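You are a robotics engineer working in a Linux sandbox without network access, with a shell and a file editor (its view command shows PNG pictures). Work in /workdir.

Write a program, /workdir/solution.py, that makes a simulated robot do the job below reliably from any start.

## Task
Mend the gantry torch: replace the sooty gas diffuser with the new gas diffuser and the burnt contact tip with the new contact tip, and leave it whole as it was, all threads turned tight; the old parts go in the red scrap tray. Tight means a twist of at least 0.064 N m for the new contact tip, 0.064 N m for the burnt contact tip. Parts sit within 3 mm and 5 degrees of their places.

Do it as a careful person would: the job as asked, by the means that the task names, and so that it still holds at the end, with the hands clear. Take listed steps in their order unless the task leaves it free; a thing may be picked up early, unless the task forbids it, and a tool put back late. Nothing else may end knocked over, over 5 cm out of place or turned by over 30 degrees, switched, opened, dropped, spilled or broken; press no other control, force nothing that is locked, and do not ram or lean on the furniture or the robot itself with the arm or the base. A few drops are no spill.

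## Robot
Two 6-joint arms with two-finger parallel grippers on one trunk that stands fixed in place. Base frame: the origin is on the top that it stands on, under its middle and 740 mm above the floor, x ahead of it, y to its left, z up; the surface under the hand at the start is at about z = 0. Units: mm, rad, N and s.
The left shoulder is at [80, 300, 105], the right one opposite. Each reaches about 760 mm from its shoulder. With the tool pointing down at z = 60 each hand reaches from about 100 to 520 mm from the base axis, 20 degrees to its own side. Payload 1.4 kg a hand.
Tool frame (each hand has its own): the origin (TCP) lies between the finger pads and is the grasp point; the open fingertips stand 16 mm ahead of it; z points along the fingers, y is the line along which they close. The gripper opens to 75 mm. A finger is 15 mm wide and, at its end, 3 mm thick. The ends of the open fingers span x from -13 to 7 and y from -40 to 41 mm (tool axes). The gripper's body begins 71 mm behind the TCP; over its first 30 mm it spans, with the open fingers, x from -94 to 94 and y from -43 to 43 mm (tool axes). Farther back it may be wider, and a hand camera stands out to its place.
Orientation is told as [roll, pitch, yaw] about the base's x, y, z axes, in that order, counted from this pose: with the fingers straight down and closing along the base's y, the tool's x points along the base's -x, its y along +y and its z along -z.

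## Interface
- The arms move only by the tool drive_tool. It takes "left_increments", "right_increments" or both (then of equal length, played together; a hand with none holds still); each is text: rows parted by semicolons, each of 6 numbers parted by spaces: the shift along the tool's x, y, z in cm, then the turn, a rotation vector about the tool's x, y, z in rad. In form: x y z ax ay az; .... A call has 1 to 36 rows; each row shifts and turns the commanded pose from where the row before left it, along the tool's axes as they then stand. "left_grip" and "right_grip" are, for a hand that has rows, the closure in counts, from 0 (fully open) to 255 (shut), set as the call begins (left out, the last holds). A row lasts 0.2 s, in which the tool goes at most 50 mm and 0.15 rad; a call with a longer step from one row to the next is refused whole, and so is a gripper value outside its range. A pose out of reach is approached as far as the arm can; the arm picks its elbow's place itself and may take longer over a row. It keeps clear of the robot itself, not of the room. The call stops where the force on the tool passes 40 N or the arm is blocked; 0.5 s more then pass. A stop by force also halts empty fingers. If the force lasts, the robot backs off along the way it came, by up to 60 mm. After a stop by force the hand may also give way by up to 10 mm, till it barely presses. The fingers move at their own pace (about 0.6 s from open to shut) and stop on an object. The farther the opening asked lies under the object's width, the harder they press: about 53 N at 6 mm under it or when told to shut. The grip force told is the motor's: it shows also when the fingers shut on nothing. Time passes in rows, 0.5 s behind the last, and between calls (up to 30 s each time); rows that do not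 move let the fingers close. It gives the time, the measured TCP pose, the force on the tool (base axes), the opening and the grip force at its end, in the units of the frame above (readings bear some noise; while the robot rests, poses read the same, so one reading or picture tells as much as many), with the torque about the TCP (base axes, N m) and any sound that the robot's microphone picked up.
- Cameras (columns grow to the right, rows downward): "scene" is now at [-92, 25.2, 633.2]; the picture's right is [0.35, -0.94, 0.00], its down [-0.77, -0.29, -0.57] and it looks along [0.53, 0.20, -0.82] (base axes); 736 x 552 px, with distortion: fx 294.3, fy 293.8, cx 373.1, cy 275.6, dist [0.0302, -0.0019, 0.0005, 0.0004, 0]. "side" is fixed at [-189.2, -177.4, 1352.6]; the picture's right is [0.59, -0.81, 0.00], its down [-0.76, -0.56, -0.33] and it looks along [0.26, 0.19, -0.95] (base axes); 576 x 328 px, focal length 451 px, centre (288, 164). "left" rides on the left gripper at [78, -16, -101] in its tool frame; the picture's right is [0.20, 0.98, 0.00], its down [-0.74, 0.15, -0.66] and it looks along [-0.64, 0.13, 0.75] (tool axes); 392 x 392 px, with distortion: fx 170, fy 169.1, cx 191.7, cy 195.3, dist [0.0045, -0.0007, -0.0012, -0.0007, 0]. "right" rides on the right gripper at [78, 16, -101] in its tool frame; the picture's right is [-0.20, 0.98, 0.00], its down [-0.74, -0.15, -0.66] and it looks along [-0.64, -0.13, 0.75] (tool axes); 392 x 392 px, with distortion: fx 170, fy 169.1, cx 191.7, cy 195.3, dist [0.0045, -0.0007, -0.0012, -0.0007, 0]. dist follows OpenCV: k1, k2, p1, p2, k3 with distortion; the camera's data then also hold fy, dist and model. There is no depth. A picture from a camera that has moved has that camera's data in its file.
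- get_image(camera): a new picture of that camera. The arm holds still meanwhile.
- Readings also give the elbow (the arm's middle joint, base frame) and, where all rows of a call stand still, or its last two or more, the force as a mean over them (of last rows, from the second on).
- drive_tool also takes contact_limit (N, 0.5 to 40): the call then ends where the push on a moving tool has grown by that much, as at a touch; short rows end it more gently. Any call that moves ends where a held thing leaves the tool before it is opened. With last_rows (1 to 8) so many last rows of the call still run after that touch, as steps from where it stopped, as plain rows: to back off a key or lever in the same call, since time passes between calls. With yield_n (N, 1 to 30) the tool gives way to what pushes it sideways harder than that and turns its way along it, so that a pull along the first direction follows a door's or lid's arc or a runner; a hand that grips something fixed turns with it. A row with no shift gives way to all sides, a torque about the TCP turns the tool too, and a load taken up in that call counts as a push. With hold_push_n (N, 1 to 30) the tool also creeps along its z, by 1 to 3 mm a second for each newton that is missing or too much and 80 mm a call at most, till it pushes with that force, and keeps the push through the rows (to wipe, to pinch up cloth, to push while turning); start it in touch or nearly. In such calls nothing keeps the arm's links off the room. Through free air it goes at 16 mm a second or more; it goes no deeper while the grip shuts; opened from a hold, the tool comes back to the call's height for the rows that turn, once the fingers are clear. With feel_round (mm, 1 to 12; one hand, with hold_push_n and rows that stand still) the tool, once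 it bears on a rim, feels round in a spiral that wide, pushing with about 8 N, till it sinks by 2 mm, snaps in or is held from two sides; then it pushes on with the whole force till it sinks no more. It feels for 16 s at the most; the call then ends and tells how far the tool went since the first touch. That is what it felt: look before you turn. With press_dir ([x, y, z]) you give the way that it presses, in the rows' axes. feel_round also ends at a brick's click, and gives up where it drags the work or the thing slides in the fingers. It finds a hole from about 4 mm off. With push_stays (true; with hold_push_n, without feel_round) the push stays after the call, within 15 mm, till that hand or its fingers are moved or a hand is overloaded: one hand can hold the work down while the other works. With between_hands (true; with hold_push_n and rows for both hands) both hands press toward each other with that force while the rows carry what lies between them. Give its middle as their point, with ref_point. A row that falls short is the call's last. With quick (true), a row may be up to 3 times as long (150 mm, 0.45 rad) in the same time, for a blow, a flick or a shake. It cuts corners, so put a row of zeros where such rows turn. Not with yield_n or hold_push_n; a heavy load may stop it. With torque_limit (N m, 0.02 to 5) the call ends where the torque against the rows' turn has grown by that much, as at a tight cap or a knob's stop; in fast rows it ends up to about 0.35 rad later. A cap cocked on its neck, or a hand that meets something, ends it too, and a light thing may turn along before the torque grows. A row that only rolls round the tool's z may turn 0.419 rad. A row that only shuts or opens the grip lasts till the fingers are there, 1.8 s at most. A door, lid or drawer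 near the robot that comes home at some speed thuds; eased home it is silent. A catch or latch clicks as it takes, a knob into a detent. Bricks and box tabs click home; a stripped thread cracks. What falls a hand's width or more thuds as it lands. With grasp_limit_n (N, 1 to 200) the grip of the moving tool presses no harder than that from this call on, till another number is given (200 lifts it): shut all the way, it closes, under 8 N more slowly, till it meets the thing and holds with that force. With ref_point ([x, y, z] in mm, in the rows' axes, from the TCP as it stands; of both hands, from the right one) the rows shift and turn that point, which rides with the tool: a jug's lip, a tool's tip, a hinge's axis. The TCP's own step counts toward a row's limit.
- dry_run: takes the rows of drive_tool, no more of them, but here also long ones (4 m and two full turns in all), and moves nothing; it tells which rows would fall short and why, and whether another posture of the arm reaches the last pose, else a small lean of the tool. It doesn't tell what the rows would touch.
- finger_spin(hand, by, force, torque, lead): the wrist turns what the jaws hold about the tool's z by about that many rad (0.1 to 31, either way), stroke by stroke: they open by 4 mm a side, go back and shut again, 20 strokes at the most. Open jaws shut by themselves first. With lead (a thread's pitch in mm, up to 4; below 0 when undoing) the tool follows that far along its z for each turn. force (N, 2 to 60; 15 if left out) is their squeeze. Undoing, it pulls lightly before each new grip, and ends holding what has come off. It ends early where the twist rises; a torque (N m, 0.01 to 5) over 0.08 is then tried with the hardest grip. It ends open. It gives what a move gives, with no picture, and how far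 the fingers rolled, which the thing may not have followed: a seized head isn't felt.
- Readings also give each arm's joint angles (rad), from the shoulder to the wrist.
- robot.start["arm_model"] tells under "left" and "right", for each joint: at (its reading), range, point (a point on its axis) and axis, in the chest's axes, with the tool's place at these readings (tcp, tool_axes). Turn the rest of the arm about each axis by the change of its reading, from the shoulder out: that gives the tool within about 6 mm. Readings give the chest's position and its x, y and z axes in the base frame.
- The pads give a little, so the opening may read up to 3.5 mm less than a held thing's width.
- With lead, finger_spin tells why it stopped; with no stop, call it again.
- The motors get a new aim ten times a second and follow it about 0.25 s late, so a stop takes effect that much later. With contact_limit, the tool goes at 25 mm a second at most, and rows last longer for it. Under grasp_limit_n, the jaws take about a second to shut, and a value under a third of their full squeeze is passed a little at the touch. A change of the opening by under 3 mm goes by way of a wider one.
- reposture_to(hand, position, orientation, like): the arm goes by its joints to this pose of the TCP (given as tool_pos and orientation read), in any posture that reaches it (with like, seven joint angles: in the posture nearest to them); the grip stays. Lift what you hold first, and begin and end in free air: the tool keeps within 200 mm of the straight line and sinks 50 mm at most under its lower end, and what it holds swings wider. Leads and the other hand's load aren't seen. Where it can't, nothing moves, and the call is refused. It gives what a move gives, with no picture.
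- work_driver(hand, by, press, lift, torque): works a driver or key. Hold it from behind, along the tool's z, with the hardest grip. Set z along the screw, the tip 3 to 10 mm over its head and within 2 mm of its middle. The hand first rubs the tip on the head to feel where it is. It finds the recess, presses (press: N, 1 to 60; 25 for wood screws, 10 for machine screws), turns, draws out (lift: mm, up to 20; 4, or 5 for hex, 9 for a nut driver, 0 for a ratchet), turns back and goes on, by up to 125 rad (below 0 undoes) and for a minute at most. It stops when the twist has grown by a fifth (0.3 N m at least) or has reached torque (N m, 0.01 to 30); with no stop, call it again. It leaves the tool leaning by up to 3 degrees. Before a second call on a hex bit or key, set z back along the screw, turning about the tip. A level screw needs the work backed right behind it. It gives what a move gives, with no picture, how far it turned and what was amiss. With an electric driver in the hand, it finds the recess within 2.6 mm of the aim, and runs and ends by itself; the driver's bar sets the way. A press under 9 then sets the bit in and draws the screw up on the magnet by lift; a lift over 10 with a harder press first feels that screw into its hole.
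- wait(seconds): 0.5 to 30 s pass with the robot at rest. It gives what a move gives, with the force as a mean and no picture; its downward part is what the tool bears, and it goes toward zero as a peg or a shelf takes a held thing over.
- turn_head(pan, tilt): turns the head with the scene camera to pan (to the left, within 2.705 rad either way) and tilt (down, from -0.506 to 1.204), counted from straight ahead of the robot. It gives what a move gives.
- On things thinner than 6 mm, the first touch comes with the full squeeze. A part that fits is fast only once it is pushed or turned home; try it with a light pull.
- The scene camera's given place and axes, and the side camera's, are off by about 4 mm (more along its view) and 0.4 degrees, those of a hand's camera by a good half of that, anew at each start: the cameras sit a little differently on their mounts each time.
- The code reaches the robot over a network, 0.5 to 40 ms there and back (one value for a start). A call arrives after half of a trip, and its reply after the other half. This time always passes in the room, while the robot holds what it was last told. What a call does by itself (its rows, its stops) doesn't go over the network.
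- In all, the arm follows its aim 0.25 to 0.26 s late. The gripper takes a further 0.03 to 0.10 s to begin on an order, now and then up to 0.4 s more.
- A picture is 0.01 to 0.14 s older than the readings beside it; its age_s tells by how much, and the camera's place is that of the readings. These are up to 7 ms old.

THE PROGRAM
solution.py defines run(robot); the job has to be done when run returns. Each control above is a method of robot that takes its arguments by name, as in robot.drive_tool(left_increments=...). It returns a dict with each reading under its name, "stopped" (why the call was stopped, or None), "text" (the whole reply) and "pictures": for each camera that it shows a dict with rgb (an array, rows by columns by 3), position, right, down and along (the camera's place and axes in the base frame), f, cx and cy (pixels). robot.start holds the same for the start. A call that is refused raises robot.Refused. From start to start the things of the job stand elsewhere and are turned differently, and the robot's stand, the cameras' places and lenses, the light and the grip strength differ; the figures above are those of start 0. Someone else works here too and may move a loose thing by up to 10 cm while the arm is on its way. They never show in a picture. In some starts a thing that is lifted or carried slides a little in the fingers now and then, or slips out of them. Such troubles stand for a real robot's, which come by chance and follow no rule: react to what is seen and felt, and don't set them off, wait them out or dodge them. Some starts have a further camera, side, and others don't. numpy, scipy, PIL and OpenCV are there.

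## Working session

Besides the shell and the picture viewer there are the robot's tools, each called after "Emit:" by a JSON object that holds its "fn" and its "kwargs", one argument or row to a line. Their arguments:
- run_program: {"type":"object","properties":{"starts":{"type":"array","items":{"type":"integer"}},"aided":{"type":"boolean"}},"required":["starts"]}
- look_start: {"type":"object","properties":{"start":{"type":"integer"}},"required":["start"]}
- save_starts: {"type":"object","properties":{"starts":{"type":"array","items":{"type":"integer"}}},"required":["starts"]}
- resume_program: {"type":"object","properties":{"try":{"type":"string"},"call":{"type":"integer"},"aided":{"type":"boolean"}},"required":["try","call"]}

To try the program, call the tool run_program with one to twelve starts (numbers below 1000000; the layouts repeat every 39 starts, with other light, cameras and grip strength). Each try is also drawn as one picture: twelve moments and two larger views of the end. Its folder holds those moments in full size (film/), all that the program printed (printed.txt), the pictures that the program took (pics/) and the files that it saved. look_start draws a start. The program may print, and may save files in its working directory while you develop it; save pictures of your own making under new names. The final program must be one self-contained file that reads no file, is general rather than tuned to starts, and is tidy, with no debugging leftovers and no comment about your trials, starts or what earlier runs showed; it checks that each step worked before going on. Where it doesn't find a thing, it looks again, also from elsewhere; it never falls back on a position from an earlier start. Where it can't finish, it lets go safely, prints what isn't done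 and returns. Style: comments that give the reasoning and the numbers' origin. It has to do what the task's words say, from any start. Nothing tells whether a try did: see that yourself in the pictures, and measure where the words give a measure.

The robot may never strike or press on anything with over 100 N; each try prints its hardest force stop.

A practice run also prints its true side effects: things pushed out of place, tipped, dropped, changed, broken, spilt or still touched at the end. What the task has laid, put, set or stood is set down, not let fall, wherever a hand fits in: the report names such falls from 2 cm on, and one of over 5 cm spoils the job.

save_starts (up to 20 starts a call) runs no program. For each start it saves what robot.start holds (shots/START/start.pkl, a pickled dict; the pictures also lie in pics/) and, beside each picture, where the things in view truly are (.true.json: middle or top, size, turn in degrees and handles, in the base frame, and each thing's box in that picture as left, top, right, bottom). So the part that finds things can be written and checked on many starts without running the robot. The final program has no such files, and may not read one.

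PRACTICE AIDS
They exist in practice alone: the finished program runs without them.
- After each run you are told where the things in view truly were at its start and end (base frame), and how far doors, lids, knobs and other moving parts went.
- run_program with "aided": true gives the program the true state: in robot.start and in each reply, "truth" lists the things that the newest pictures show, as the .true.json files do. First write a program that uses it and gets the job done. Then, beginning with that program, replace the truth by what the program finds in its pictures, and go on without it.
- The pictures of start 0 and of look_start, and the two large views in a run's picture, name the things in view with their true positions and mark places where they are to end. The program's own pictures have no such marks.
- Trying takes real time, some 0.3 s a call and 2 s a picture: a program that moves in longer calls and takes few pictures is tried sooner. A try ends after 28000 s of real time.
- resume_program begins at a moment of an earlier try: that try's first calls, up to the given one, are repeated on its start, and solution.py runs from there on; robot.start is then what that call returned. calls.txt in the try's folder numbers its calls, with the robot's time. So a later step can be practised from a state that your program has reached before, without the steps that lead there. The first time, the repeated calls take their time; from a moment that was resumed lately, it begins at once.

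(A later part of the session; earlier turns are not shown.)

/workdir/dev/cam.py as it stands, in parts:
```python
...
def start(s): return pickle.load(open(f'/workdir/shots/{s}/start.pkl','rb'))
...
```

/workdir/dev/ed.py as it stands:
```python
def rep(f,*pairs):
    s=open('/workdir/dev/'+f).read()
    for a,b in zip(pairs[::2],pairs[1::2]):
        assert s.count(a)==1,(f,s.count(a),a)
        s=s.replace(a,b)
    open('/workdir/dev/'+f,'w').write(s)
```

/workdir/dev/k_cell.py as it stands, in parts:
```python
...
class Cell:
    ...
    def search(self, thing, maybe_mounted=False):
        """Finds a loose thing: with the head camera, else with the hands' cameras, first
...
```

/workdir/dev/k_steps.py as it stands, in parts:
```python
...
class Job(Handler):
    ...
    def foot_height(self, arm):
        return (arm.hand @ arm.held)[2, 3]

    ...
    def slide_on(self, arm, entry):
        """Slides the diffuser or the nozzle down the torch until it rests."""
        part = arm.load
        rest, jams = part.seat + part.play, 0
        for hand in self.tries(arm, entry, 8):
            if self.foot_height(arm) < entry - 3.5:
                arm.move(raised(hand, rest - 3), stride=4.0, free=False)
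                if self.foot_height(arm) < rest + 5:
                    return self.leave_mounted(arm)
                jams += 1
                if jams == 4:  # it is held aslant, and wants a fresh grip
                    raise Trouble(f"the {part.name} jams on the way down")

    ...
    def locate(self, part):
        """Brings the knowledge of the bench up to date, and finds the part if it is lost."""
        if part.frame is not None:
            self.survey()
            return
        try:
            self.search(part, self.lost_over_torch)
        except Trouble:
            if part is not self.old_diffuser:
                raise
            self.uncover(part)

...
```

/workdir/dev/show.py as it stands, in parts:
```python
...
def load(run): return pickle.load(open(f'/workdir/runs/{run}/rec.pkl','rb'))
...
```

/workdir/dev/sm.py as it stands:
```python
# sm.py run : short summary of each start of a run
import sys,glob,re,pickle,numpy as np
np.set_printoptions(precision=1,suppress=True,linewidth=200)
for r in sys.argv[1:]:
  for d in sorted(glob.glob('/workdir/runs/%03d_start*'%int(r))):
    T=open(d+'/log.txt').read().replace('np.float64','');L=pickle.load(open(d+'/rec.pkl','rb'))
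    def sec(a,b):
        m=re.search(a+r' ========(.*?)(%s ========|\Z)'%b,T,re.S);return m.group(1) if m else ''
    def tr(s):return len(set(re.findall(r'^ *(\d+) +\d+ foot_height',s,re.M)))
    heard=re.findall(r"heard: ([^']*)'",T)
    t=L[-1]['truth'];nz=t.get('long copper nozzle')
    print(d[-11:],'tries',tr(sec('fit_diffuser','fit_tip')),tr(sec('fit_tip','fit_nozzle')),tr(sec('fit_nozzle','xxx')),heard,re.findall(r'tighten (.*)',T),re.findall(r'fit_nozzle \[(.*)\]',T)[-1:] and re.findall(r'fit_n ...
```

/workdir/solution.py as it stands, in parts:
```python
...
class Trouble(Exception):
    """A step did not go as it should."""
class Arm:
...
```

Emit:
{"fn": "run_program", "kwargs": {
  "starts": [140,141,142,143,144,145,146,148,149,150,151,152],
  "aided": true
}}

```text
start 140: the program ran to its end; ended at 1028 s after 460 calls; force stops 0; side effects: none; picture: runs/052_start140/film.png
truly, at the start (base frame, mm): new gas diffuser middle [120.0, 7.0, 10.0], turned 32.0 degrees; new contact tip middle [142.0, -194.0, 23.0], turned 112.0 degrees; long copper nozzle middle [230.0, 110.0, 103.0], turned -90.0 degrees; burnt contact tip middle [230.0, 110.0, 117.0], turned -90.0 degrees; scrap top [220.0, 410.0, 4.0], turned -90.0 degrees; red scrap tray middle [220.0, 410.0, 16.0], turned -90.0 degrees; leaflet middle [433.0, 112.0, 133.0], turned -92.0 degrees
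truly, at the end (base frame, mm): new gas diffuser middle [230.0, 110.0, 89.0], turned 18.0 degrees; new contact tip middle [230.0, 110.0, 117.0], turned 52.0 degrees; long copper nozzle middle [230.0, 110.0, 103.0], turned -90.0 degrees; sooty gas diffuser middle [220.0, 383.0, 14.0], turned 14.0 degrees; burnt contact tip middle [216.0, 443.0, 27.0], turned 65.0 degrees; scrap top [220.0, 410.0, 4.0], turned -90.0 degrees; red scrap tray middle [220.0, 410.0, 16.0], turned -90.0 degrees; leaflet middle [433.0, 112.0, 133.0], turned -92.0 degrees
The torch is mended.
calls 460 pics 48 time 1026.0 cpu 72

start 141: the program ran to its end; ended at 1185 s after 507 calls; force stops 0; side effects: none; picture: runs/052_start141/film.png
truly, at the start (base frame, mm): new gas diffuser middle [217.0, -117.0, 10.0], turned 46.0 degrees; new contact tip middle [119.0, 19.0, 23.0], turned 94.0 degrees; long copper nozzle middle [280.0, -40.0, 103.0], turned -90.0 degrees; scrap top [270.0, 260.0, 4.0], turned -90.0 degrees; red scrap tray middle [270.0, 260.0, 16.0], turned -90.0 degrees; leaflet middle [438.0, 74.0, 133.0], turned -89.0 degrees
truly, at the end (base frame, mm): new gas diffuser middle [280.0, -40.0, 89.0], turned 45.0 degrees; new contact tip middle [280.0, -40.0, 117.0], turned 60.0 degrees; long copper nozzle middle [281.0, -39.0, 104.0], turned 165.0 degrees; sooty gas diffuser middle [276.0, 289.0, 14.0], turned -87.0 degrees; burnt contact tip middle [277.0, 229.0, 27.0], turned 19.0 degrees; scrap top [273.0, 259.0, 4.0], turned -90.0 degrees; red scrap tray middle [273.0, 259.0, 16.0], turned -90.0 degrees; leaflet middle [438.0, 74.0, 133.0], turned -89.0 degrees
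Trouble in the step 'take the nozzle off': the right arm stopped: stopped in row 12 (right hand): the held thing left the tool; the commanded pose is now the measured one
Trouble in the step 'take the nozzle off': the nozzle is not in the fingers
Trouble in the step 'take the nozzle off': the right arm stopped: stopped in row 1 (right hand): the held thing left the tool; the commanded pose is now the measured one
The torch is mended.
calls 507 pics 55 time 1183.9 cpu 121

start 142: the program ran to its end; ended at 1111 s after 505 calls; force stops 0; side effects: none; picture: runs/052_start142/film.png
truly, at the start (base frame, mm): new gas diffuser middle [96.0, -139.0, 10.0], turned 133.0 degrees; new contact tip middle [278.0, -232.0, 23.0], turned 36.0 degrees; long copper nozzle middle [280.0, -140.0, 103.0], turned -90.0 degrees; scrap top [270.0, 160.0, 4.0], turned -90.0 degrees; leaflet middle [498.0, -192.0, 133.0], turned -93.0 degrees; red scrap tray middle [270.0, 160.0, 16.0], turned -90.0 degrees
truly, at the end (base frame, mm): new gas diffuser middle [280.0, -140.0, 89.0], turned 134.0 degrees; new contact tip middle [280.0, -140.0, 117.0], turned 47.0 degrees; long copper nozzle middle [281.0, -139.0, 103.0], turned -90.0 degrees; sooty gas diffuser middle [271.0, 191.0, 14.0], turned -31.0 degrees; burnt contact tip middle [272.0, 130.0, 27.0], turned -1.0 degrees; scrap top [271.0, 160.0, 4.0], turned -90.0 degrees; red scrap tray middle [271.0, 160.0, 16.0], turned -90.0 degrees; leaflet middle [498.0, -192.0, 133.0], turned -93.0 degrees
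The torch is mended.
calls 505 pics 51 time 1109.9 cpu 72

start 143: the program ran to its end; ended at 1065 s after 486 calls; force stops 0; side effects: none; picture: runs/052_start143/film.png
truly, at the start (base frame, mm): new gas diffuser middle [250.0, -188.0, 10.0], turned 108.0 degrees; new contact tip middle [345.0, -128.0, 23.0], turned 40.0 degrees; long copper nozzle middle [280.0, -40.0, 103.0], turned -90.0 degrees; scrap top [270.0, 260.0, 4.0], turned -90.0 degrees; red scrap tray middle [270.0, 260.0, 16.0], turned -90.0 degrees; leaflet middle [519.0, -14.0, 133.0], turned -95.0 degrees
truly, at the end (base frame, mm): new gas diffuser middle [280.0, -40.0, 89.0], turned 153.0 degrees; new contact tip middle [280.0, -40.0, 117.0], turned 55.0 degrees; long copper nozzle middle [280.0, -40.0, 103.0], turned -94.0 degrees; sooty gas diffuser middle [272.0, 292.0, 14.0], turned -77.0 degrees; burnt contact tip middle [271.0, 232.0, 27.0], turned 0.0 degrees; scrap top [271.0, 260.0, 4.0], turned -90.0 degrees; red scrap tray middle [271.0, 260.0, 16.0], turned -90.0 degrees
The torch is mended.
calls 486 pics 48 time 1064.3 cpu 69

start 144: the program ran to its end; ended at 1064 s after 476 calls; force stops 0; side effects: none; picture: runs/052_start144/film.png
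truly, at the start (base frame, mm): new gas diffuser middle [357.0, -194.0, 10.0], turned 85.0 degrees; new contact tip middle [238.0, -217.0, 23.0], turned -18.0 degrees; long copper nozzle middle [280.0, -40.0, 103.0], turned -90.0 degrees; burnt contact tip middle [280.0, -40.0, 117.0], turned -90.0 degrees; scrap top [270.0, 260.0, 4.0], turned -90.0 degrees; red scrap tray middle [270.0, 260.0, 16.0], turned -90.0 degrees; leaflet middle [507.0, 95.0, 133.0], turned -100.0 degrees
truly, at the end (base frame, mm): new gas diffuser middle [280.0, -40.0, 89.0], turned 115.0 degrees; new contact tip middle [280.0, -40.0, 117.0], turned 16.0 degrees; long copper nozzle middle [280.0, -40.0, 103.0], turned -91.0 degrees; sooty gas diffuser middle [274.0, 292.0, 14.0], turned -29.0 degrees; burnt contact tip middle [270.0, 233.0, 27.0], turned 23.0 degrees; scrap top [270.0, 260.0, 4.0], turned -90.0 degrees; red scrap tray middle [270.0, 260.0, 16.0], turned -90.0 degrees; leaflet middle [507.0, 95.0, 133.0], turned -100.0 degrees
The torch is mended.
calls 476 pics 48 time 1062.6 cpu 73

start 145: the program ran to its end; ended at 1047 s after 476 calls; force stops 0; side effects: none; picture: runs/052_start145/film.png
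truly, at the start (base frame, mm): new gas diffuser middle [212.0, -221.0, 10.0], turned 74.0 degrees; new contact tip middle [151.0, -186.0, 23.0], turned -91.0 degrees; long copper nozzle middle [280.0, -140.0, 103.0], turned -90.0 degrees; scrap top [270.0, 160.0, 4.0], turned -90.0 degrees; red scrap tray middle [270.0, 160.0, 16.0], turned -90.0 degrees; leaflet middle [509.0, -9.0, 133.0], turned -88.0 degrees
truly, at the end (base frame, mm): new gas diffuser middle [280.0, -140.0, 89.0], turned 117.0 degrees; new contact tip middle [280.0, -140.0, 117.0], turned -70.0 degrees; long copper nozzle middle [281.0, -140.0, 103.0], turned -94.0 degrees; sooty gas diffuser middle [273.0, 188.0, 14.0], turned -13.0 degrees; burnt contact tip middle [273.0, 130.0, 27.0], turned 0.0 degrees; scrap top [271.0, 160.0, 4.0], turned -90.0 degrees; red scrap tray middle [271.0, 160.0, 16.0], turned -90.0 degrees
The torch is mended.
calls 476 pics 49 time 1045.8 cpu 66

start 146: the program ran to its end; ended at 997 s after 455 calls; force stops 0; side effects: none; picture: runs/052_start146/film.png
truly, at the start (base frame, mm): new gas diffuser middle [206.0, 3.0, 10.0], turned 163.0 degrees; new contact tip middle [172.0, 68.0, 23.0], turned -157.0 degrees; long copper nozzle middle [280.0, 60.0, 103.0], turned -90.0 degrees; scrap top [270.0, 360.0, 4.0], turned -90.0 degrees; red scrap tray middle [270.0, 360.0, 16.0], turned -90.0 degrees; leaflet middle [494.0, 117.0, 133.0], turned -108.0 degrees
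truly, at the end (base frame, mm): new gas diffuser middle [280.0, 60.0, 89.0], turned 180.0 degrees; new contact tip middle [280.0, 60.0, 117.0], turned -143.0 degrees; long copper nozzle middle [279.0, 61.0, 103.0], turned -90.0 degrees; sooty gas diffuser middle [269.0, 361.0, 14.0], turned 17.0 degrees; burnt contact tip middle [279.0, 393.0, 10.0], turned 123.0 degrees; scrap top [270.0, 360.0, 4.0], turned -90.0 degrees; red scrap tray middle [270.0, 360.0, 16.0], turned -90.0 degrees; leaflet middle [494.0, 117.0, 133.0], turned -108.0 degrees
The torch is mended.
calls 455 pics 48 time 995.9 cpu 71

start 148: the program ran to its end; ended at 1031 s after 458 calls; force stops 0; side effects: none; picture: runs/052_start148/film.png
truly, at the start (base frame, mm): new gas diffuser middle [179.0, -236.0, 10.0], turned 7.0 degrees; new contact tip middle [281.0, -12.0, 23.0], turned 32.0 degrees; long copper nozzle middle [280.0, 60.0, 103.0], turned -90.0 degrees; burnt contact tip middle [280.0, 60.0, 117.0], turned -90.0 degrees; scrap top [270.0, 360.0, 4.0], turned -90.0 degrees; red scrap tray middle [270.0, 360.0, 16.0], turned -90.0 degrees; leaflet middle [442.0, 92.0, 133.0], turned -89.0 degrees
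truly, at the end (base frame, mm): new gas diffuser middle [280.0, 60.0, 89.0], turned -54.0 degrees; new contact tip middle [280.0, 60.0, 117.0], turned 29.0 degrees; long copper nozzle middle [279.0, 61.0, 103.0], turned -89.0 degrees; sooty gas diffuser middle [272.0, 390.0, 14.0], turned 30.0 degrees; burnt contact tip middle [270.0, 361.0, 27.0], turned 15.0 degrees; scrap top [270.0, 360.0, 4.0], turned -90.0 degrees; red scrap tray middle [270.0, 360.0, 16.0], turned -90.0 degrees; leaflet middle [442.0, 92.0, 133.0], turned -89.0 degrees
The torch is mended.
calls 458 pics 48 time 1029.2 cpu 72

start 149: the program ran to its end; ended at 1203 s after 580 calls; force stops 0; side effects: none; picture: runs/052_start149/film.png
truly, at the start (base frame, mm): new gas diffuser middle [236.0, -255.0, 10.0], turned 18.0 degrees; new contact tip middle [175.0, -7.0, 23.0], turned -3.0 degrees; long copper nozzle middle [280.0, -40.0, 103.0], turned -90.0 degrees; scrap top [270.0, 260.0, 4.0], turned -90.0 degrees; red scrap tray middle [270.0, 260.0, 16.0], turned -90.0 degrees; leaflet middle [495.0, 74.0, 133.0], turned -103.0 degrees
truly, at the end (base frame, mm): new gas diffuser middle [280.0, -40.0, 89.0], turned 71.0 degrees; new contact tip middle [280.0, -40.0, 117.0], turned -15.0 degrees; long copper nozzle middle [280.0, -40.0, 103.0], turned -89.0 degrees; sooty gas diffuser middle [273.0, 294.0, 14.0], turned -91.0 degrees; burnt contact tip middle [274.0, 233.0, 27.0], turned -1.0 degrees; scrap top [270.0, 260.0, 4.0], turned -90.0 degrees; red scrap tray middle [270.0, 260.0, 16.0], turned -90.0 degrees
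The torch is mended.
calls 580 pics 53 time 1201.2 cpu 76

start 150: the program ran to its end; ended at 1015 s after 444 calls; force stops 0; side effects: none; picture: runs/052_start150/film.png
truly, at the start (base frame, mm): new gas diffuser middle [118.0, -148.0, 10.0], turned -20.0 degrees; new contact tip middle [31.0, -119.0, 23.0], turned -138.0 degrees; long copper nozzle middle [180.0, -40.0, 103.0], turned -90.0 degrees; burnt contact tip middle [180.0, -40.0, 117.0], turned -90.0 degrees; scrap top [170.0, 260.0, 4.0], turned -90.0 degrees; red scrap tray middle [170.0, 260.0, 16.0], turned -90.0 degrees; leaflet middle [381.0, 43.0, 133.0], turned -91.0 degrees
truly, at the end (base frame, mm): new gas diffuser middle [180.0, -40.0, 89.0], turned 10.0 degrees; new contact tip middle [180.0, -40.0, 117.0], turned 144.0 degrees; long copper nozzle middle [180.0, -40.0, 103.0], turned -90.0 degrees; sooty gas diffuser middle [169.0, 262.0, 14.0], turned 15.0 degrees; burnt contact tip middle [176.0, 216.0, 20.0], turned -5.0 degrees; scrap top [170.0, 260.0, 4.0], turned -90.0 degrees; red scrap tray middle [170.0, 260.0, 16.0], turned -90.0 degrees; leaflet middle [379.0, 44.0, 133.0], turned -90.0 degrees
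The torch is mended.
calls 444 pics 47 time 1014.1 cpu 77

start 151: the program ran to its end; ended at 1221 s after 580 calls; force stops 0; side effects: none; picture: runs/052_start151/film.png
truly, at the start (base frame, mm): new gas diffuser middle [328.0, -175.0, 10.0], turned -65.0 degrees; new contact tip middle [352.0, 18.0, 23.0], turned -160.0 degrees; long copper nozzle middle [280.0, -40.0, 103.0], turned -90.0 degrees; scrap top [270.0, 260.0, 4.0], turned -90.0 degrees; red scrap tray middle [270.0, 260.0, 16.0], turned -90.0 degrees; leaflet middle [517.0, -22.0, 133.0], turned -77.0 degrees
truly, at the end (base frame, mm): new gas diffuser middle [280.0, -40.0, 89.0], turned -51.0 degrees; long copper nozzle middle [280.0, -40.0, 103.0], turned -89.0 degrees; sooty gas diffuser middle [272.0, 291.0, 14.0], turned -90.0 degrees; burnt contact tip middle [269.0, 232.0, 27.0], turned 0.0 degrees; scrap top [270.0, 260.0, 4.0], turned -90.0 degrees; red scrap tray middle [270.0, 260.0, 16.0], turned -90.0 degrees
The torch is mended.
calls 580 pics 51 time 1219.1 cpu 72

start 152: the program ran to its end; ended at 1080 s after 491 calls; force stops 0; side effects: none; picture: runs/052_start152/film.png
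truly, at the start (base frame, mm): new gas diffuser middle [293.0, -234.0, 10.0], turned -131.0 degrees; new contact tip middle [261.0, -144.0, 31.0], turned -171.0 degrees; long copper nozzle middle [280.0, -140.0, 103.0], turned -90.0 degrees; burnt contact tip middle [280.0, -140.0, 117.0], turned -90.0 degrees; scrap top [270.0, 160.0, 4.0], turned -90.0 degrees; red scrap tray middle [270.0, 160.0, 16.0], turned -90.0 degrees; leaflet middle [515.0, -10.0, 133.0], turned -81.0 degrees
truly, at the end (base frame, mm): new gas diffuser middle [280.0, -140.0, 89.0], turned -114.0 degrees; new contact tip middle [280.0, -140.0, 117.0], turned -139.0 degrees; long copper nozzle middle [280.0, -140.0, 103.0], turned -91.0 degrees; sooty gas diffuser middle [272.0, 189.0, 14.0], turned -33.0 degrees; burnt contact tip middle [277.0, 135.0, 27.0], turned -2.0 degrees; scrap top [270.0, 160.0, 4.0], turned -90.0 degrees; red scrap tray middle [270.0, 160.0, 16.0], turned -90.0 degrees
The torch is mended.
calls 491 pics 51 time 1079.1 cpu 76
```

```bash
cd /workdir/dev; cp solution_v4.py ../solution.py; python3 sm.py 52
```

```text
52_start140 tries 2 1 2 ['pop', 'snap'] ['[0.0, 0.19] friction 0.03'] 0.3 (-90.0, 1) [] oor 0 dry 0 settle 1
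52_start141 tries 2 1 2 ['pop', 'snap'] ['[(0.09), (0.03), (-0.06), (0.2)] friction 0.04'] 1.9 (165.0, 3) ['the right arm stopped: stopped in row 12 (right hand): the held thing left the tool; the commanded pose is now the measured one', 'the nozzle is not in the fingers', 'the right arm stopped: stopped in row 1 (right hand): the held thing left the tool; the commanded pose is now the measured one'] oor 0 dry 0 settle 1
52_start142 tries 8 1 2 ['pop', 'snap'] ['[(0.16), (0.06), (0.03), (0.26)] friction 0.04'] 0.7 (-90.0, 2) [] oor 0 dry 0 settle 0
52_start143 tries 2 1 2 ['pop', 'snap'] ['[0.1, 0.08, -0.04, 0.22] friction 0.03'] -0.8 (-94.0, 0) [] oor 0 dry 0 settle 3
52_start144 tries 2 1 2 ['pop', 'snap'] ['[0.1, -0.04, 0.12, 0.2] friction 0.03'] -1.6 (-91.0, 0) [] oor 0 dry 0 settle 1
52_start145 tries 2 1 2 ['pop', 'snap'] ['[0.13, -0.04, 0.19] friction 0.03'] 0.1 (-94.0, 1) [] oor 0 dry 0 settle 0
52_start146 tries 2 1 2 ['pop', 'snap'] ['[(0.05), (-0.05), (0.14), (0.15), (0.09), (-0.03), (0.2)] friction 0.04'] 0.4 (-90.0, 2) [] oor 0 dry 0 settle 2
52_start148 tries 2 1 2 ['pop', 'snap'] ['[0.11, 0.02, 0.05, 0.22] friction 0.03'] 0.1 (-89.0, 1) [] oor 0 dry 0 settle 2
52_start149 tries 2 1 2 ['pop', 'snap'] ['[0.12, 0.08, 0.04, 0.02, 0.2] friction 0.03'] 0.6 (-89.0, 0) ['the new gas diffuser lies otherwise than it seemed'] oor 0 dry 0 settle 2
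52_start150 tries 2 1 2 ['pop', 'snap'] ['[(0.07), (-0.03), (0.22)] friction 0.04'] -1.9 (-90.0, 0) [] oor 0 dry 1 settle 1
52_start151 tries 2 1 2 ['pop', 'snap'] ['[(0.12), (0.04), (-0.02), (0.14), (0.11), (0.02), (0.04), (0.26)] friction 0.04'] -1.1 (-89.0, 1) [] oor 0 dry 0 settle 2
52_start152 tries 3 1 4 ['pop', 'snap'] ['[(0.13), (0.03), (-0.04), (0.15), (0.12), (0.01), (0.01), (0.21)] friction 0.04'] 0.2 (-91.0, 0) [] oor 0 dry 0 settle 4
```

```bash
cd /workdir/dev; cmp ../solution.py solution_v4.py && echo same; sed -n '/take_nozzle_off ====/,/scrap ======== burnt/p' ../runs/052_start141/log.txt | grep -v "sees \(scrap\|tip rack\|new\)" | cut -c1-220; echo ......; sed -n '/fit_nozzle ====/,$p' ../runs/052_start141/log.txt | grep -v "sees " | cut -c1-220
```

```text
same
  30   75 take_nozzle_off ========
  33   82 survey #7
  36   95 approach nozzle cost6 op45 arc0 r [ -4.9  -1.8 221.5] h30 l0.42 o46.1
  37   95 sight_torch #8 True r [ -5.5  -1.2 221.5] h30 l0.42 o46.1 sd0.3
  41  104 shut_on r [ -2.7  -2.5 123.8] h29 l0.42 o27.6 F[-0.1  0.1  0.2]
  42  107    !! drive_tool ['heard: pop'] stopped in row 12 (right hand): the held thing left the tool; the commanded pose is now the measured one
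  42  107 TROUBLE the right arm stopped: stopped in row 12 (right hand): the held thing left the tool; the commanded pose is now the measured one
  42  107 recover ========
  47  118 take_nozzle_off ========
  47  118 search nozzle
  48  118 sees nozzle NO (true [  0.   0. 113.])
  48  118 survey #9
  51  128 sight_torch #10 True r [-47.6 -46.6 177.5] h45 l0.33 o14.0 sd0.4
  56  145 approach nozzle cost6 op45 arc0 r [ -2.2  -1.9 231.5] h45 l0.42 o46.0
  57  145 sight_torch #11 True r [ -2.4  -1.8 231.4] h45 l0.42 o46.0 sd0.3
  61  154 shut_on r [ -2.7  -3.4 132.7] h45 l0.42 o27.1 F[0.  2.  0.6]
  62  158 lift r [ -4.1  -5.4 227.2] h44 l0.41 o27.1
  63  158 sight_torch #12 True r [ -3.9  -5.4 227.3] h44 l0.41 o27.1 sd0.3 load err [ 0.1 -0.5 -0.4]
  63  158 measure_load [ 0.   0.  -0.4  0.1  0.   0. ] 74 -> err [ 0.1 -0.5 -0.8]
  63  158 foot_height [ -1.2  -2.8 169.2] F[-0.6 -0.9 -2.2]
  63  158 holder_bare False 0.34
  65  165 TROUBLE the nozzle is not in the fingers
  65  165 recover ========
  68  168    !! drive_tool [] stopped in row 1 (right hand): the held thing left the tool; the commanded pose is now the measured one
  68  168 TROUBLE the right arm stopped: stopped in row 1 (right hand): the held thing left the tool; the commanded pose is now the measured one
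  68  168 recover ========
  72  175 take_nozzle_off ========
  72  175 search nozzle
  73  175 sees nozzle [ 141.9 -230.4   13.8] lying50 fit0.84 err [-0.1  1.6 -0.2]
  73  175 survey #13
  73  175 scrap ======== burnt contact tip
......
 404  921 fit_nozzle ========
 407  928 survey #41
 410  948 sight_torch #42 False r [  82.3 -248.   162.9] h14 l0.31 o27.4 sd1.4
 415  971 sight_torch #43 False r [  82.  -250.6  162.3] h14 l0.31 o27.4 sd1.4
 420  995 approach nozzle cost40 op45 arc0 r [ 124.  -253.7   83.9] h49 l0.72 o45.4
 421  995 sight_torch #44 True r [ 122.8 -252.5   84.7] h49 l0.72 o45.4 sd0.8
 423  997 sight_torch #45 True r [ 133.  -240.5   47.7] h50 l0.72 o45.4 sd0.8
 428 1007 shut_on r [ 144.1 -228.7   18.7] h50 l0.73 o27.1 F[-1.9  0.1 -0.3]
 429 1010 lift r [ 119.9 -254.5   79.8] h50 l0.71 o27.1
 433 1024 sight_torch #46 True r [-134.7   64.9   88.4] h60 l0.70 o27.1 sd0.6 load err [-3.  -4.9 -0.3]
 433 1024 measure_load [-1.4  0.4  4.2  0.2  0.3 -0. ] 93 -> err [-1.2 -1.1  0.8]
 433 1024 bring r [-134.7   64.9   88.4] h60 l0.70 o27.1 goal [-150.3   27.7   13.8]
 435 1029 let_go r [-134.2   68.2   18.2] h60 l0.74 o27.1 foot [-155.2   31.2   14.1] F[-0.7  0.3  0.3]
 444 1055 approach nozzle cost9 op45 arc0 l [-126.4   79.4   92.9] h59 l0.52 o45.4
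 445 1055 sight_torch #47 True l [-125.7   78.6   93.1] h59 l0.52 o45.4 sd0.4
 447 1058 sight_torch #48 True l [-132.2   81.5   48.8] h60 l0.52 o45.4 sd0.5
 452 1068 shut_on l [-130.7   79.8   21.9] h59 l0.52 o27.0 F[-0.8  0.8  0.4]
 453 1071 lift l [-131.8   81.5   95.5] h59 l0.52 o27.0
 457 1082 sight_torch #49 False l [ -9.3  11.7 204.7] h-59 l1.00 o27.0 sd1.7 load err [ 0.1 -0.8  1.4]
 457 1082 measure_load [-0.1 -0.5 -0.3 -0.4 -0.1  0. ] 81 -> err [-0.2 -0.8  1.1]
 457 1082 bring l [ -9.3  11.7 204.7] h-59 l1.00 o27.0 goal [ 0.  0. 65.]
 459 1085 sight_torch #50 False l [ -6.9  11.1 195.3] h-59 l1.02 o27.0 sd1.7 load err [ 0.7 -0.4  0.9]
 467 1097 settle [ 4.  -5.4  4.1] [ 3.5 -4.8  4.6] [ 3.8 -4.5  4.6] [ 3.2 -4.5  4.5] [ 2.  -2.5  2.5] [ 1.5 -2.5  2.2] [ 1.4 -2.6  2.4] [ 1.4 -0.6  0.9] [ 0.7  0.2 -0.1]
 474 1109 foot_height [-0.6 -0.3 91.2] F[-0.4  0.1 -1.5]
 474 1109 foot_height [-0.6 -0.3 91.2] F[-0.4  0.1 -1.5]
 475 1112 foot_height [ 0.1 -1.2 76.6] F[-0.6  0.8  0.2]
 475 1112 let_go l [ -4.2   6.5 131.7] h-59 l1.06 o27.0 foot [ 0.1 -1.2 76.6] F[-0.6  0.8  0.2]
 484 1139 approach nozzle cost1 op45 arc0 r [ -4.6   1.7 178.8] h44 l0.28 o45.5
 485 1139 sight_torch #51 True r [ -4.5   2.  178.7] h44 l0.28 o45.5 sd0.2
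 491 1150 shut_on r [ -2.3  -2.5 136. ] h44 l0.29 o27.5 F[0.7 1.1 0.6]
 498 1168    !! drive_tool ['heard: snap'] None
 499 1172 let_go r [ -1.9  -0.6 125.4] h45 l0.36 o27.4 foot  F[-3.3 -3.8 17.7]
 503 1177 sight_torch #52 True r [ -1.   -0.9 181.6] h45 l0.37 o40.4 sd0.2
 503 1177 fit_nozzle [-1.  -0.6  1.9 -0.8  0.6  0. ] 110
 503 1177 scrap ======== burnt contact tip
 506 1184 survey #53
 506 1184 scrap ======== sooty gas diffuser
 507 1184 survey #54
 507 1184 rest_lead right [ -4.1  -6.5 -22.6  -8.4  -8.1  -9.2] [12.8 13.5  0.3  9.6  3.9  6.9]
 507 1184 rest_lead left [ -4.5 -12.  -17.1 -24.1  -2.2  -3.5] [ 1.7  4.3 -0.7 13.3  2.   6.6]
```

```bash
cd /workdir/dev; sed -n '/scrap ======== burnt/,/scrap ======== sooty/p' ../runs/052_start150/log.txt | grep -v "swing_back\|shut_on" | cut -c1-200 | head -40; echo; sed -n '/fit_diffuser ====/,/fit_tip ====/p' ../runs/052_start142/log.txt | grep -v "sees " | cut -c1-200
```

```text
  60  148 scrap ======== burnt contact tip
  61  148 sees scrap tray [ -7.  301.7  16. ] up fit1.01 err [3.  1.7 0. ]
  61  148 sees tip rack [  30.4 -220.3    8. ] up fit0.98 err False
  61  148 sees new contact tip [-149.3  -78.3   22.5] up fit0.80 err [-0.3  0.7 -0.5]
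  61  148 sees new gas diffuser [ -61.1 -108.1   10. ] up fit1.03 err [ 0.9 -0.1  0. ]
  61  148 sees nozzle [-102.6  122.4   38. ] up fit0.98 err [0.4 0.4 0. ]
  61  148 survey #12
  65  167 approach burnt contact tip cost14 op28 arc9 l [  0.    1.6 173.2] h-134 l0.42 o28.0
  66  167 sight_torch #13 True l [ -0.4   1.5 173.1] h-134 l0.42 o28.0 sd0.3
  99  247 sight_torch #14 True l [  4.2   3.2 122.3] h-134 l0.42 o28.0 sd0.2
 126  315 holds_fast True rose 0.0 l [ -4.1   0.6 124. ] h-15 l0.41 o10.8
 130  322 sight_torch #15 True l [  3.    2.5 123. ] h-134 l0.42 o27.6 sd0.2
 136  336 holds_fast True rose -0.2 l [ -4.2   0.7 123.6] h-15 l0.41 o10.6
 145  357 holds_fast True rose -0.1 l [ -5.    0.4 124. ] h-15 l0.41 o10.7
 153  378 holds_fast True rose 0.2 l [ -5.3   0.4 124.8] h-15 l0.41 o10.8
 162  399 holds_fast False rose 9.1 l [ -4.8   1.6 134.2] h-15 l0.41 o10.8
 163  401 lift l [ -4.8   0.1 169.3] h-14 l0.42 o10.8
 166  407 sight_torch #16 False l [-14.  268.9 107.6] h44 l0.41 o10.8 sd2.2 load err [ 0.5 -0.6  1. ]
 166  407 measure_load [ 0.4  0.1  0.9 -0.2 -0.1 -0. ] 27 -> err [ 0.6 -0.3  1.9]
 166  407 bring l [-14.  268.9 107.6] h44 l0.41 o10.8 goal [ -7.  271.7   4. ]
 166  407 sees scrap tray [ -8.2 302.9  16. ] up fit1.05 err [1.8 2.9 0. ]
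 168  413 let_go l [-12.8 268.8  31.4] h45 l0.41 o10.8 foot [ -9.6 272.9   5.2] F[ 1.1 -2.   4.3]
 172  419 sight_torch #17 False l [-12.6 269.5 104.7] h44 l0.41 o23.6 sd2.2
 172  419 check_scrapped 0.85
 172  419 scrap ======== sooty gas diffuser
 440 1006 scrap ======== burnt contact tip
 443 1014 sees scrap tray [ -6.8 301.4  16. ] up fit1.01 err [3.2 1.4 0. ]
 443 1014 sees tip rack [  30.4 -220.2    8. ] up fit0.98 err False
 443 1014 sees burnt contact tip [  5.  253.6   9.5] lying-50 fit0.83 err [  9.   -2.4 -10.5]
 443 1014 sees sooty gas diffuser [-11.2 301.7  14. ] lying140 fit0.70 err [-0.2 -0.3  0. ]
 443 1014 survey #45
 443 1014 scrap ======== sooty gas diffuser

 196  473 fit_diffuser ========
 199  478 survey #23
 202  492 approach new gas diffuser cost12 op38 arc0 r [-186.4   -2.2   98.2] h29 l0.29 o37.8
 203  492 sight_torch #24 True r [-186.8   -0.9   97.4] h29 l0.28 o37.8 sd0.5
 205  495 sight_torch #25 False r [-187.7   -3.3   44.9] h30 l0.27 o37.8 sd0.9
 209  504 shut_on r [-185.9   -1.    20.7] h30 l0.28 o19.0 F[-1.4 -0.9  1. ]
 210  506 lift r [-185.     0.5   99.3] h30 l0.29 o19.0
 213  510 sight_torch #26 True r [ -4.8  -3.8 148.4] h29 l0.27 o19.0 sd0.2 load err [-1.5 -1.5  0.7]
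 213  510 measure_load [ 0.2 -0.   1.  -0.   0.   0. ] 27 -> err [-1.3 -1.4  1.7]
 213  510 bring r [ -4.8  -3.8 148.4] h29 l0.27 o19.0 goal [ 0.  0. 79.]
 215  513 sight_torch #27 True r [ -1.2   0.2 126.1] h30 l0.29 o19.0 sd0.2 load err [-0.5 -1.3  1.4]
 222  524 foot_height [-0.8 -0.5 97.9] F[-0.6  0.   0.3]
 222  524 foot_height [-0.8 -0.5 97.9] F[-0.6  0.   0.3]
 222  524 foot_height [ -4.   -1.7 100.5] F[-0.6  0.   0.3]
 228  534 foot_height [  0.8   0.7 106.1] F[ 0.4 -1.   9.2]
 228  534 foot_height [  0.8   0.7 106.1] F[ 0.4 -1.   9.2]
 228  534 foot_height [  0.8   0.7 106.1] F[ 0.4 -1.   9.2]
 231  540 foot_height [  2.    0.8 105.8] F[0.4 0.7 8.5]
 231  540 foot_height [  2.    0.8 105.8] F[0.4 0.7 8.5]
 231  540 foot_height [  2.    0.8 105.8] F[0.4 0.7 8.5]
 238  551 foot_height [ -1.4  -0.4 105.8] F[1.4 0.1 9.1]
 238  551 foot_height [ -1.4  -0.4 105.8] F[1.4 0.1 9.1]
 238  551 foot_height [ -1.4  -0.4 105.8] F[1.4 0.1 9.1]
 243  560 foot_height [  0.6  -0.3 106. ] F[0.7 0.8 9.1]
 243  560 foot_height [  0.6  -0.3 106. ] F[0.7 0.8 9.1]
 243  560 foot_height [  0.6  -0.3 106. ] F[0.7 0.8 9.1]
 246  563 sight_torch #28 True r [  0.2  -0.4 148.6] h30 l0.30 o19.0 sd0.2 load err [-4.2 -2.1  3.7]
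 246  563 measure_load [ 0.1 -0.3 -0.3 -0.   0.  -0. ] 27 -> err [-3.9 -2.3  3.4]
 248  566 sight_torch #29 True r [ -0.6  -0.9 122.1] h30 l0.27 o19.0 sd0.2 load err [-3.9 -1.9  3.9]
 253  574 foot_height [  3.    1.6 105.7] F[1.9 0.1 9.5]
 253  574 foot_height [  3.    1.6 105.7] F[1.9 0.1 9.5]
 253  574 foot_height [  3.    1.6 105.7] F[1.9 0.1 9.5]
 258  582 foot_height [-3.7 -1.8 92.8] F[ 0.1 -0.1  0.8]
 258  582 foot_height [-3.7 -1.8 92.8] F[ 0.1 -0.1  0.8]
 259  585 foot_height [-4.1 -2.3 83.2] F[0.7 1.6 6.8]
 259  585 let_go r [ -3.9  -2.3 100.4] h30 l0.28 o19.0 foot [-4.1 -2.3 83.2] F[0.7 1.6 6.8]
 263  590 sight_torch #30 True r [ -3.1  -1.8 154.6] h30 l0.29 o32.8 sd0.2
 263  590 check_on_torch 0.70
 263  590 fit_tip ========
```

```bash
cd /workdir/dev; cat > t26.py <<'EOF'
import glob,re,pickle,numpy as np,collections
C=collections.Counter()
for d in sorted(glob.glob('/workdir/runs/04[1-5]_start*')+glob.glob('/workdir/runs/05[02]_start*')):
    L=pickle.load(open(d+'/rec.pkl','rb'));nz=L[-1]['truth'].get('long copper nozzle')
    C[nz[2]]+=1
    if nz[2]>=3:print(d,nz)
print('final tilt',sorted(C.items()))
C=collections.Counter()
for d in sorted(glob.glob('/workdir/runs/049_start*')):
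    L=pickle.load(open(d+'/rec.pkl','rb'))
    for a,b in zip(L,L[1:]):
        nz=b['truth'].get('long copper nozzle')
        if a['h'] and b['h'] and not a['load'] and not b['load'] and nz and nz[0][2]<106 and b['hand'][2,3]<195 and b['hand'][2,3]>170 and np.hypot(*b['hand'][:2,3])<10 and b['opening']<43:C[nz[2]]+=1
print('probe tilt',sorted(C.items()))
for name,nxt,entry in ('fit_diffuser','fit_tip',101),('fit_nozzle','xxx',99):
    R=[]
    for d in sorted(glob.glob('/workdir/runs/04[1-5]_start*')+glob.glob('/workdir/runs/05[02]_start*')):
        T=open(d+'/log.txt').read();m=re.search(name+r' ========(.*?)(%s ========|\Z)'%nxt,T,re.S).group(1)
        f=re.search(r'foot_height \[(.*?)\] F\[(.*?)\]',m)
        R.append((float(f.group(1).split()[2])-entry,float(f.group(2).split()[2])))
    print(name,' '.join('%.1f/%.0f'%r for r in sorted(R)))
EOF
python3 t26.py
```

```text
/workdir/runs/045_start106 (array([  1.,   1., 104.]), -92.0, 3)
/workdir/runs/045_start91 (array([  1.,   1., 104.]), -100.0, 3)
/workdir/runs/052_start141 (array([  1.,   1., 104.]), 165.0, 3)
final tilt [(0, 26), (1, 23), (2, 32), (3, 3)]
probe tilt [(0, 45), (1, 11), (2, 19), (3, 3)]
fit_diffuser -10.5/-1 -10.4/-0 -9.8/0 -9.4/-1 -9.2/-0 -9.1/-0 -9.0/-0 -8.9/1 -8.8/0 -8.5/-1 -8.5/-0 -8.5/0 -8.5/1 -8.4/-2 -8.3/-0 -8.2/-1 -8.2/-1 -8.2/-1 -8.2/1 -8.1/-1 -8.1/-1 -8.1/-0 -8.1/0 -8.0/-1 -8.0/-0 -8.0/-0 -8.0/0 -7.9/-2 -7.8/-2 -7.7/-1 -7.7/1 -7.6/-1 -7.6/1 -7.6/1 -7.5/-1 -7.5/0 -7.5/1 -7.4/0 -7.4/1 -7.3/-2 -7.2/-1 -7.2/-0 -7.2/-0 -7.1/-2 -7.1/-0 -7.1/-0 -7.1/0 -7.1/1 -7.0/-0 -7.0/0 -6.9/-1 -6.9/-0 -6.8/-1 -6.8/0 -6.6/-0 -6.6/0 -6.6/0 -6.5/0 -6.4/1 -6.3/-1 -6.2/0 -6.0/2 -5.8/-0 -5.8/1 -5.7/2 -5.6/1 -5.4/2 -5.0/0 -4.8/0 -4.7/-0 -4.4/-0 -3.1/0 -1.5/6 -0.8/6 -0.7/6 -0.5/5 -0.4/4 -0.3/3 -0.1/7 0.1/5 0.3/6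 0.6/2 0.7/7 2.0/4
fit_nozzle -12.2/-1 -11.9/-2 -11.7/-3 -11.4/-2 -11.3/-1 -11.3/-1 -11.0/-2 -10.9/-1 -10.7/-2 -10.7/-1 -10.6/-1 -10.5/-2 -10.4/-2 -9.9/-1 -9.9/-0 -9.8/-1 -9.7/-2 -9.7/-2 -9.7/-1 -9.5/-1 -9.4/-2 -9.3/-2 -9.3/-1 -9.3/-1 -9.2/-1 -8.9/-1 -8.8/-1 -8.6/-1 -8.6/-1 -8.5/-2 -8.5/-1 -8.4/-3 -8.4/-2 -8.4/-1 -8.3/-2 -8.3/-2 -8.3/-1 -8.3/0 -8.2/-2 -8.2/-1 -8.2/0 -8.1/-2 -8.0/-2 -8.0/-2 -8.0/-1 -8.0/-0 -7.9/-4 -7.9/-2 -7.9/-2 -7.9/-1 -7.9/-0 -7.8/-2 -7.8/-1 -7.7/-2 -7.7/-2 -7.5/-2 -7.3/-3 -7.3/-0 -7.0/-1 -6.9/-3 -6.9/-1 -6.8/-1 -6.2/-1 -6.1/0 -5.6/-1 -4.4/-0 -1.5/0 -1.2/3 -1.1/3 -0.6/3 -0.4/3 -0.4/4 -0.2/2 -0.2/3 -0.1/2 -0.1/3 0.1/1 0.2/1 0.5/1 0.6/0 0.6/2 0.6/2 1.5/3 1.6/3
```

```bash
cd /workdir/dev; cat > t27.py <<'EOF'
import glob,re,pickle,numpy as np,collections
first=[]
for d in sorted(glob.glob('/workdir/runs/04[1-5]_start*')+glob.glob('/workdir/runs/05[02]_start*')):
    T=open(d+'/log.txt').read();m=re.search(r'fit_tip ========(.*?)(fit_nozzle ========|\Z)',T,re.S).group(1)
    seen={}
    for n,p,F in re.findall(r'^ *(\d+) +\d+ foot_height \[(.*?)\] F\[(.*?)\]',m,re.M):
        seen.setdefault(n,(p.split(),F.split()[2]))
    hf=re.findall(r'holds_fast (\w+) rose (\S+)',m)
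    if len(seen)>1:
        print(d[-12:],re.findall(r'measure_load.*err (.*)',m)[-1:],[(' '.join(p),f) for p,f in seen.values()],[h[0][0]+h[1] for h in hf])
    else:first.append(float(list(seen.values())[0][0][2])-101)
print(np.sort(first).round(1))
EOF
python3 t27.py
```

```text
/042_start80 ['[ 2.2  2.8 -2.1]'] [('-0.5 -1.5 99.4', '2.6'), ('-3.3 -2.6 108.2', '-0.8'), ('1.4 1.3 98.2', '2.5')] ['F7.6', 'T-0.0']
/043_start84 ['[1.8 1.3 0.2]'] [('1. 0.6 100.8', '1.4'), ('6.3 -2.4 103.3', '-1.2'), ('1.5 0. 100.9', '1.7'), ('8.1 -1.8 105.7', '-1.4'), ('0.8 -2.9 101.7', '0.1'), ('6. -2.7 104.', '-1.6'), ('1.4 0.9 98.4', '0.5')] ['F3.3', 'F5.3', 'F4.0', 'T0.1']
050_start119 ['[ 2.6  3.  -2.4]'] [('-0.9 -0.1 98.7', '3.7'), ('-2.9 -0.9 108.8', '0.7'), ('-0.5 0. 100.9', '3.')] ['F8.2', 'T0.1']
050_start124 ['[-0.4  1.1 -1.1]'] [('-0.2 -0.7 99.7', '3.5'), ('0.5 0.4 107.2', '-0.2'), ('-0.5 -1.1 100.6', '3.9'), ('0.3 1.8 105.7', '-0.9'), ('0.3 0.7 98.7', '3.8')] ['F7.6', 'F6.2', 'T-0.2']
[-3.2 -2.9 -2.9 -2.9 -2.9 -2.8 -2.8 -2.7 -2.7 -2.7 -2.6 -2.6 -2.6 -2.5
 -2.5 -2.4 -2.4 -2.4 -2.4 -2.3 -2.3 -2.3 -2.3 -2.3 -2.2 -2.2 -2.1 -2.
 -1.9 -1.9 -1.9 -1.9 -1.9 -1.9 -1.9 -1.7 -1.7 -1.7 -1.5 -1.5 -1.4 -1.4
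 -1.2 -0.9 -0.8 -0.8 -0.7 -0.6 -0.4 -0.4 -0.4 -0.2 -0.1 -0.1 -0.1  0.
  0.   0.   0.   0.1  0.1  0.1  0.2  0.2  0.2  0.3  0.3  0.3  0.4  0.4
  0.4  0.4  0.4  0.5  0.5  0.6  0.6  0.7  0.8  1.7]
```

```bash
cd /workdir/dev; cat > e.py <<'EOF'
import ed
ed.rep('k_steps.py',
'''            if self.foot_height(arm) < entry - 3.5:
''','''            if self.foot_height(arm) < entry - 2.8:  # on the rim it reads within 2 mm of the rim's height
''',
'''            if part is not self.old_diffuser:
                raise''','''            if part is not self.old_diffuser or self.nozzle.mounted:
                raise''')
EOF
python3 e.py
cat > probe_fuzz.py <<'EOF'
# development only: interrupts the job at random moves, to exercise the recovery
from wrap import *
import wrap,random
def run(robot):
    rng=random.Random(int(abs(robot.start['left_tool_pos'][0]*1000+robot.start['right_tool_pos'][1]*77)))
    f=Arm.follow;state={'next':rng.randint(15,110),'n':0}
    def follow(a,*x,**k):
        f(a,*x,**k)
        if NCALL[0]>=state['next'] and state['n']<6:
            state['n']+=1;state['next']=NCALL[0]+rng.randint(40,170)
            fr=[s.name for s in traceback.extract_stack()[:-1] if 'k_' in s.filename]
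            raise Trouble('INJECTED in '+'>'.join(fr[2:]))
    Arm.follow=follow
    wrap.run(robot)
EOF
printf "import sys\nsys.path.insert(0,'/workdir/dev')\nfrom probe_fuzz import run\n" > ../solution.py; python3 -c "import probe_fuzz"
```

```text
(no output)
```

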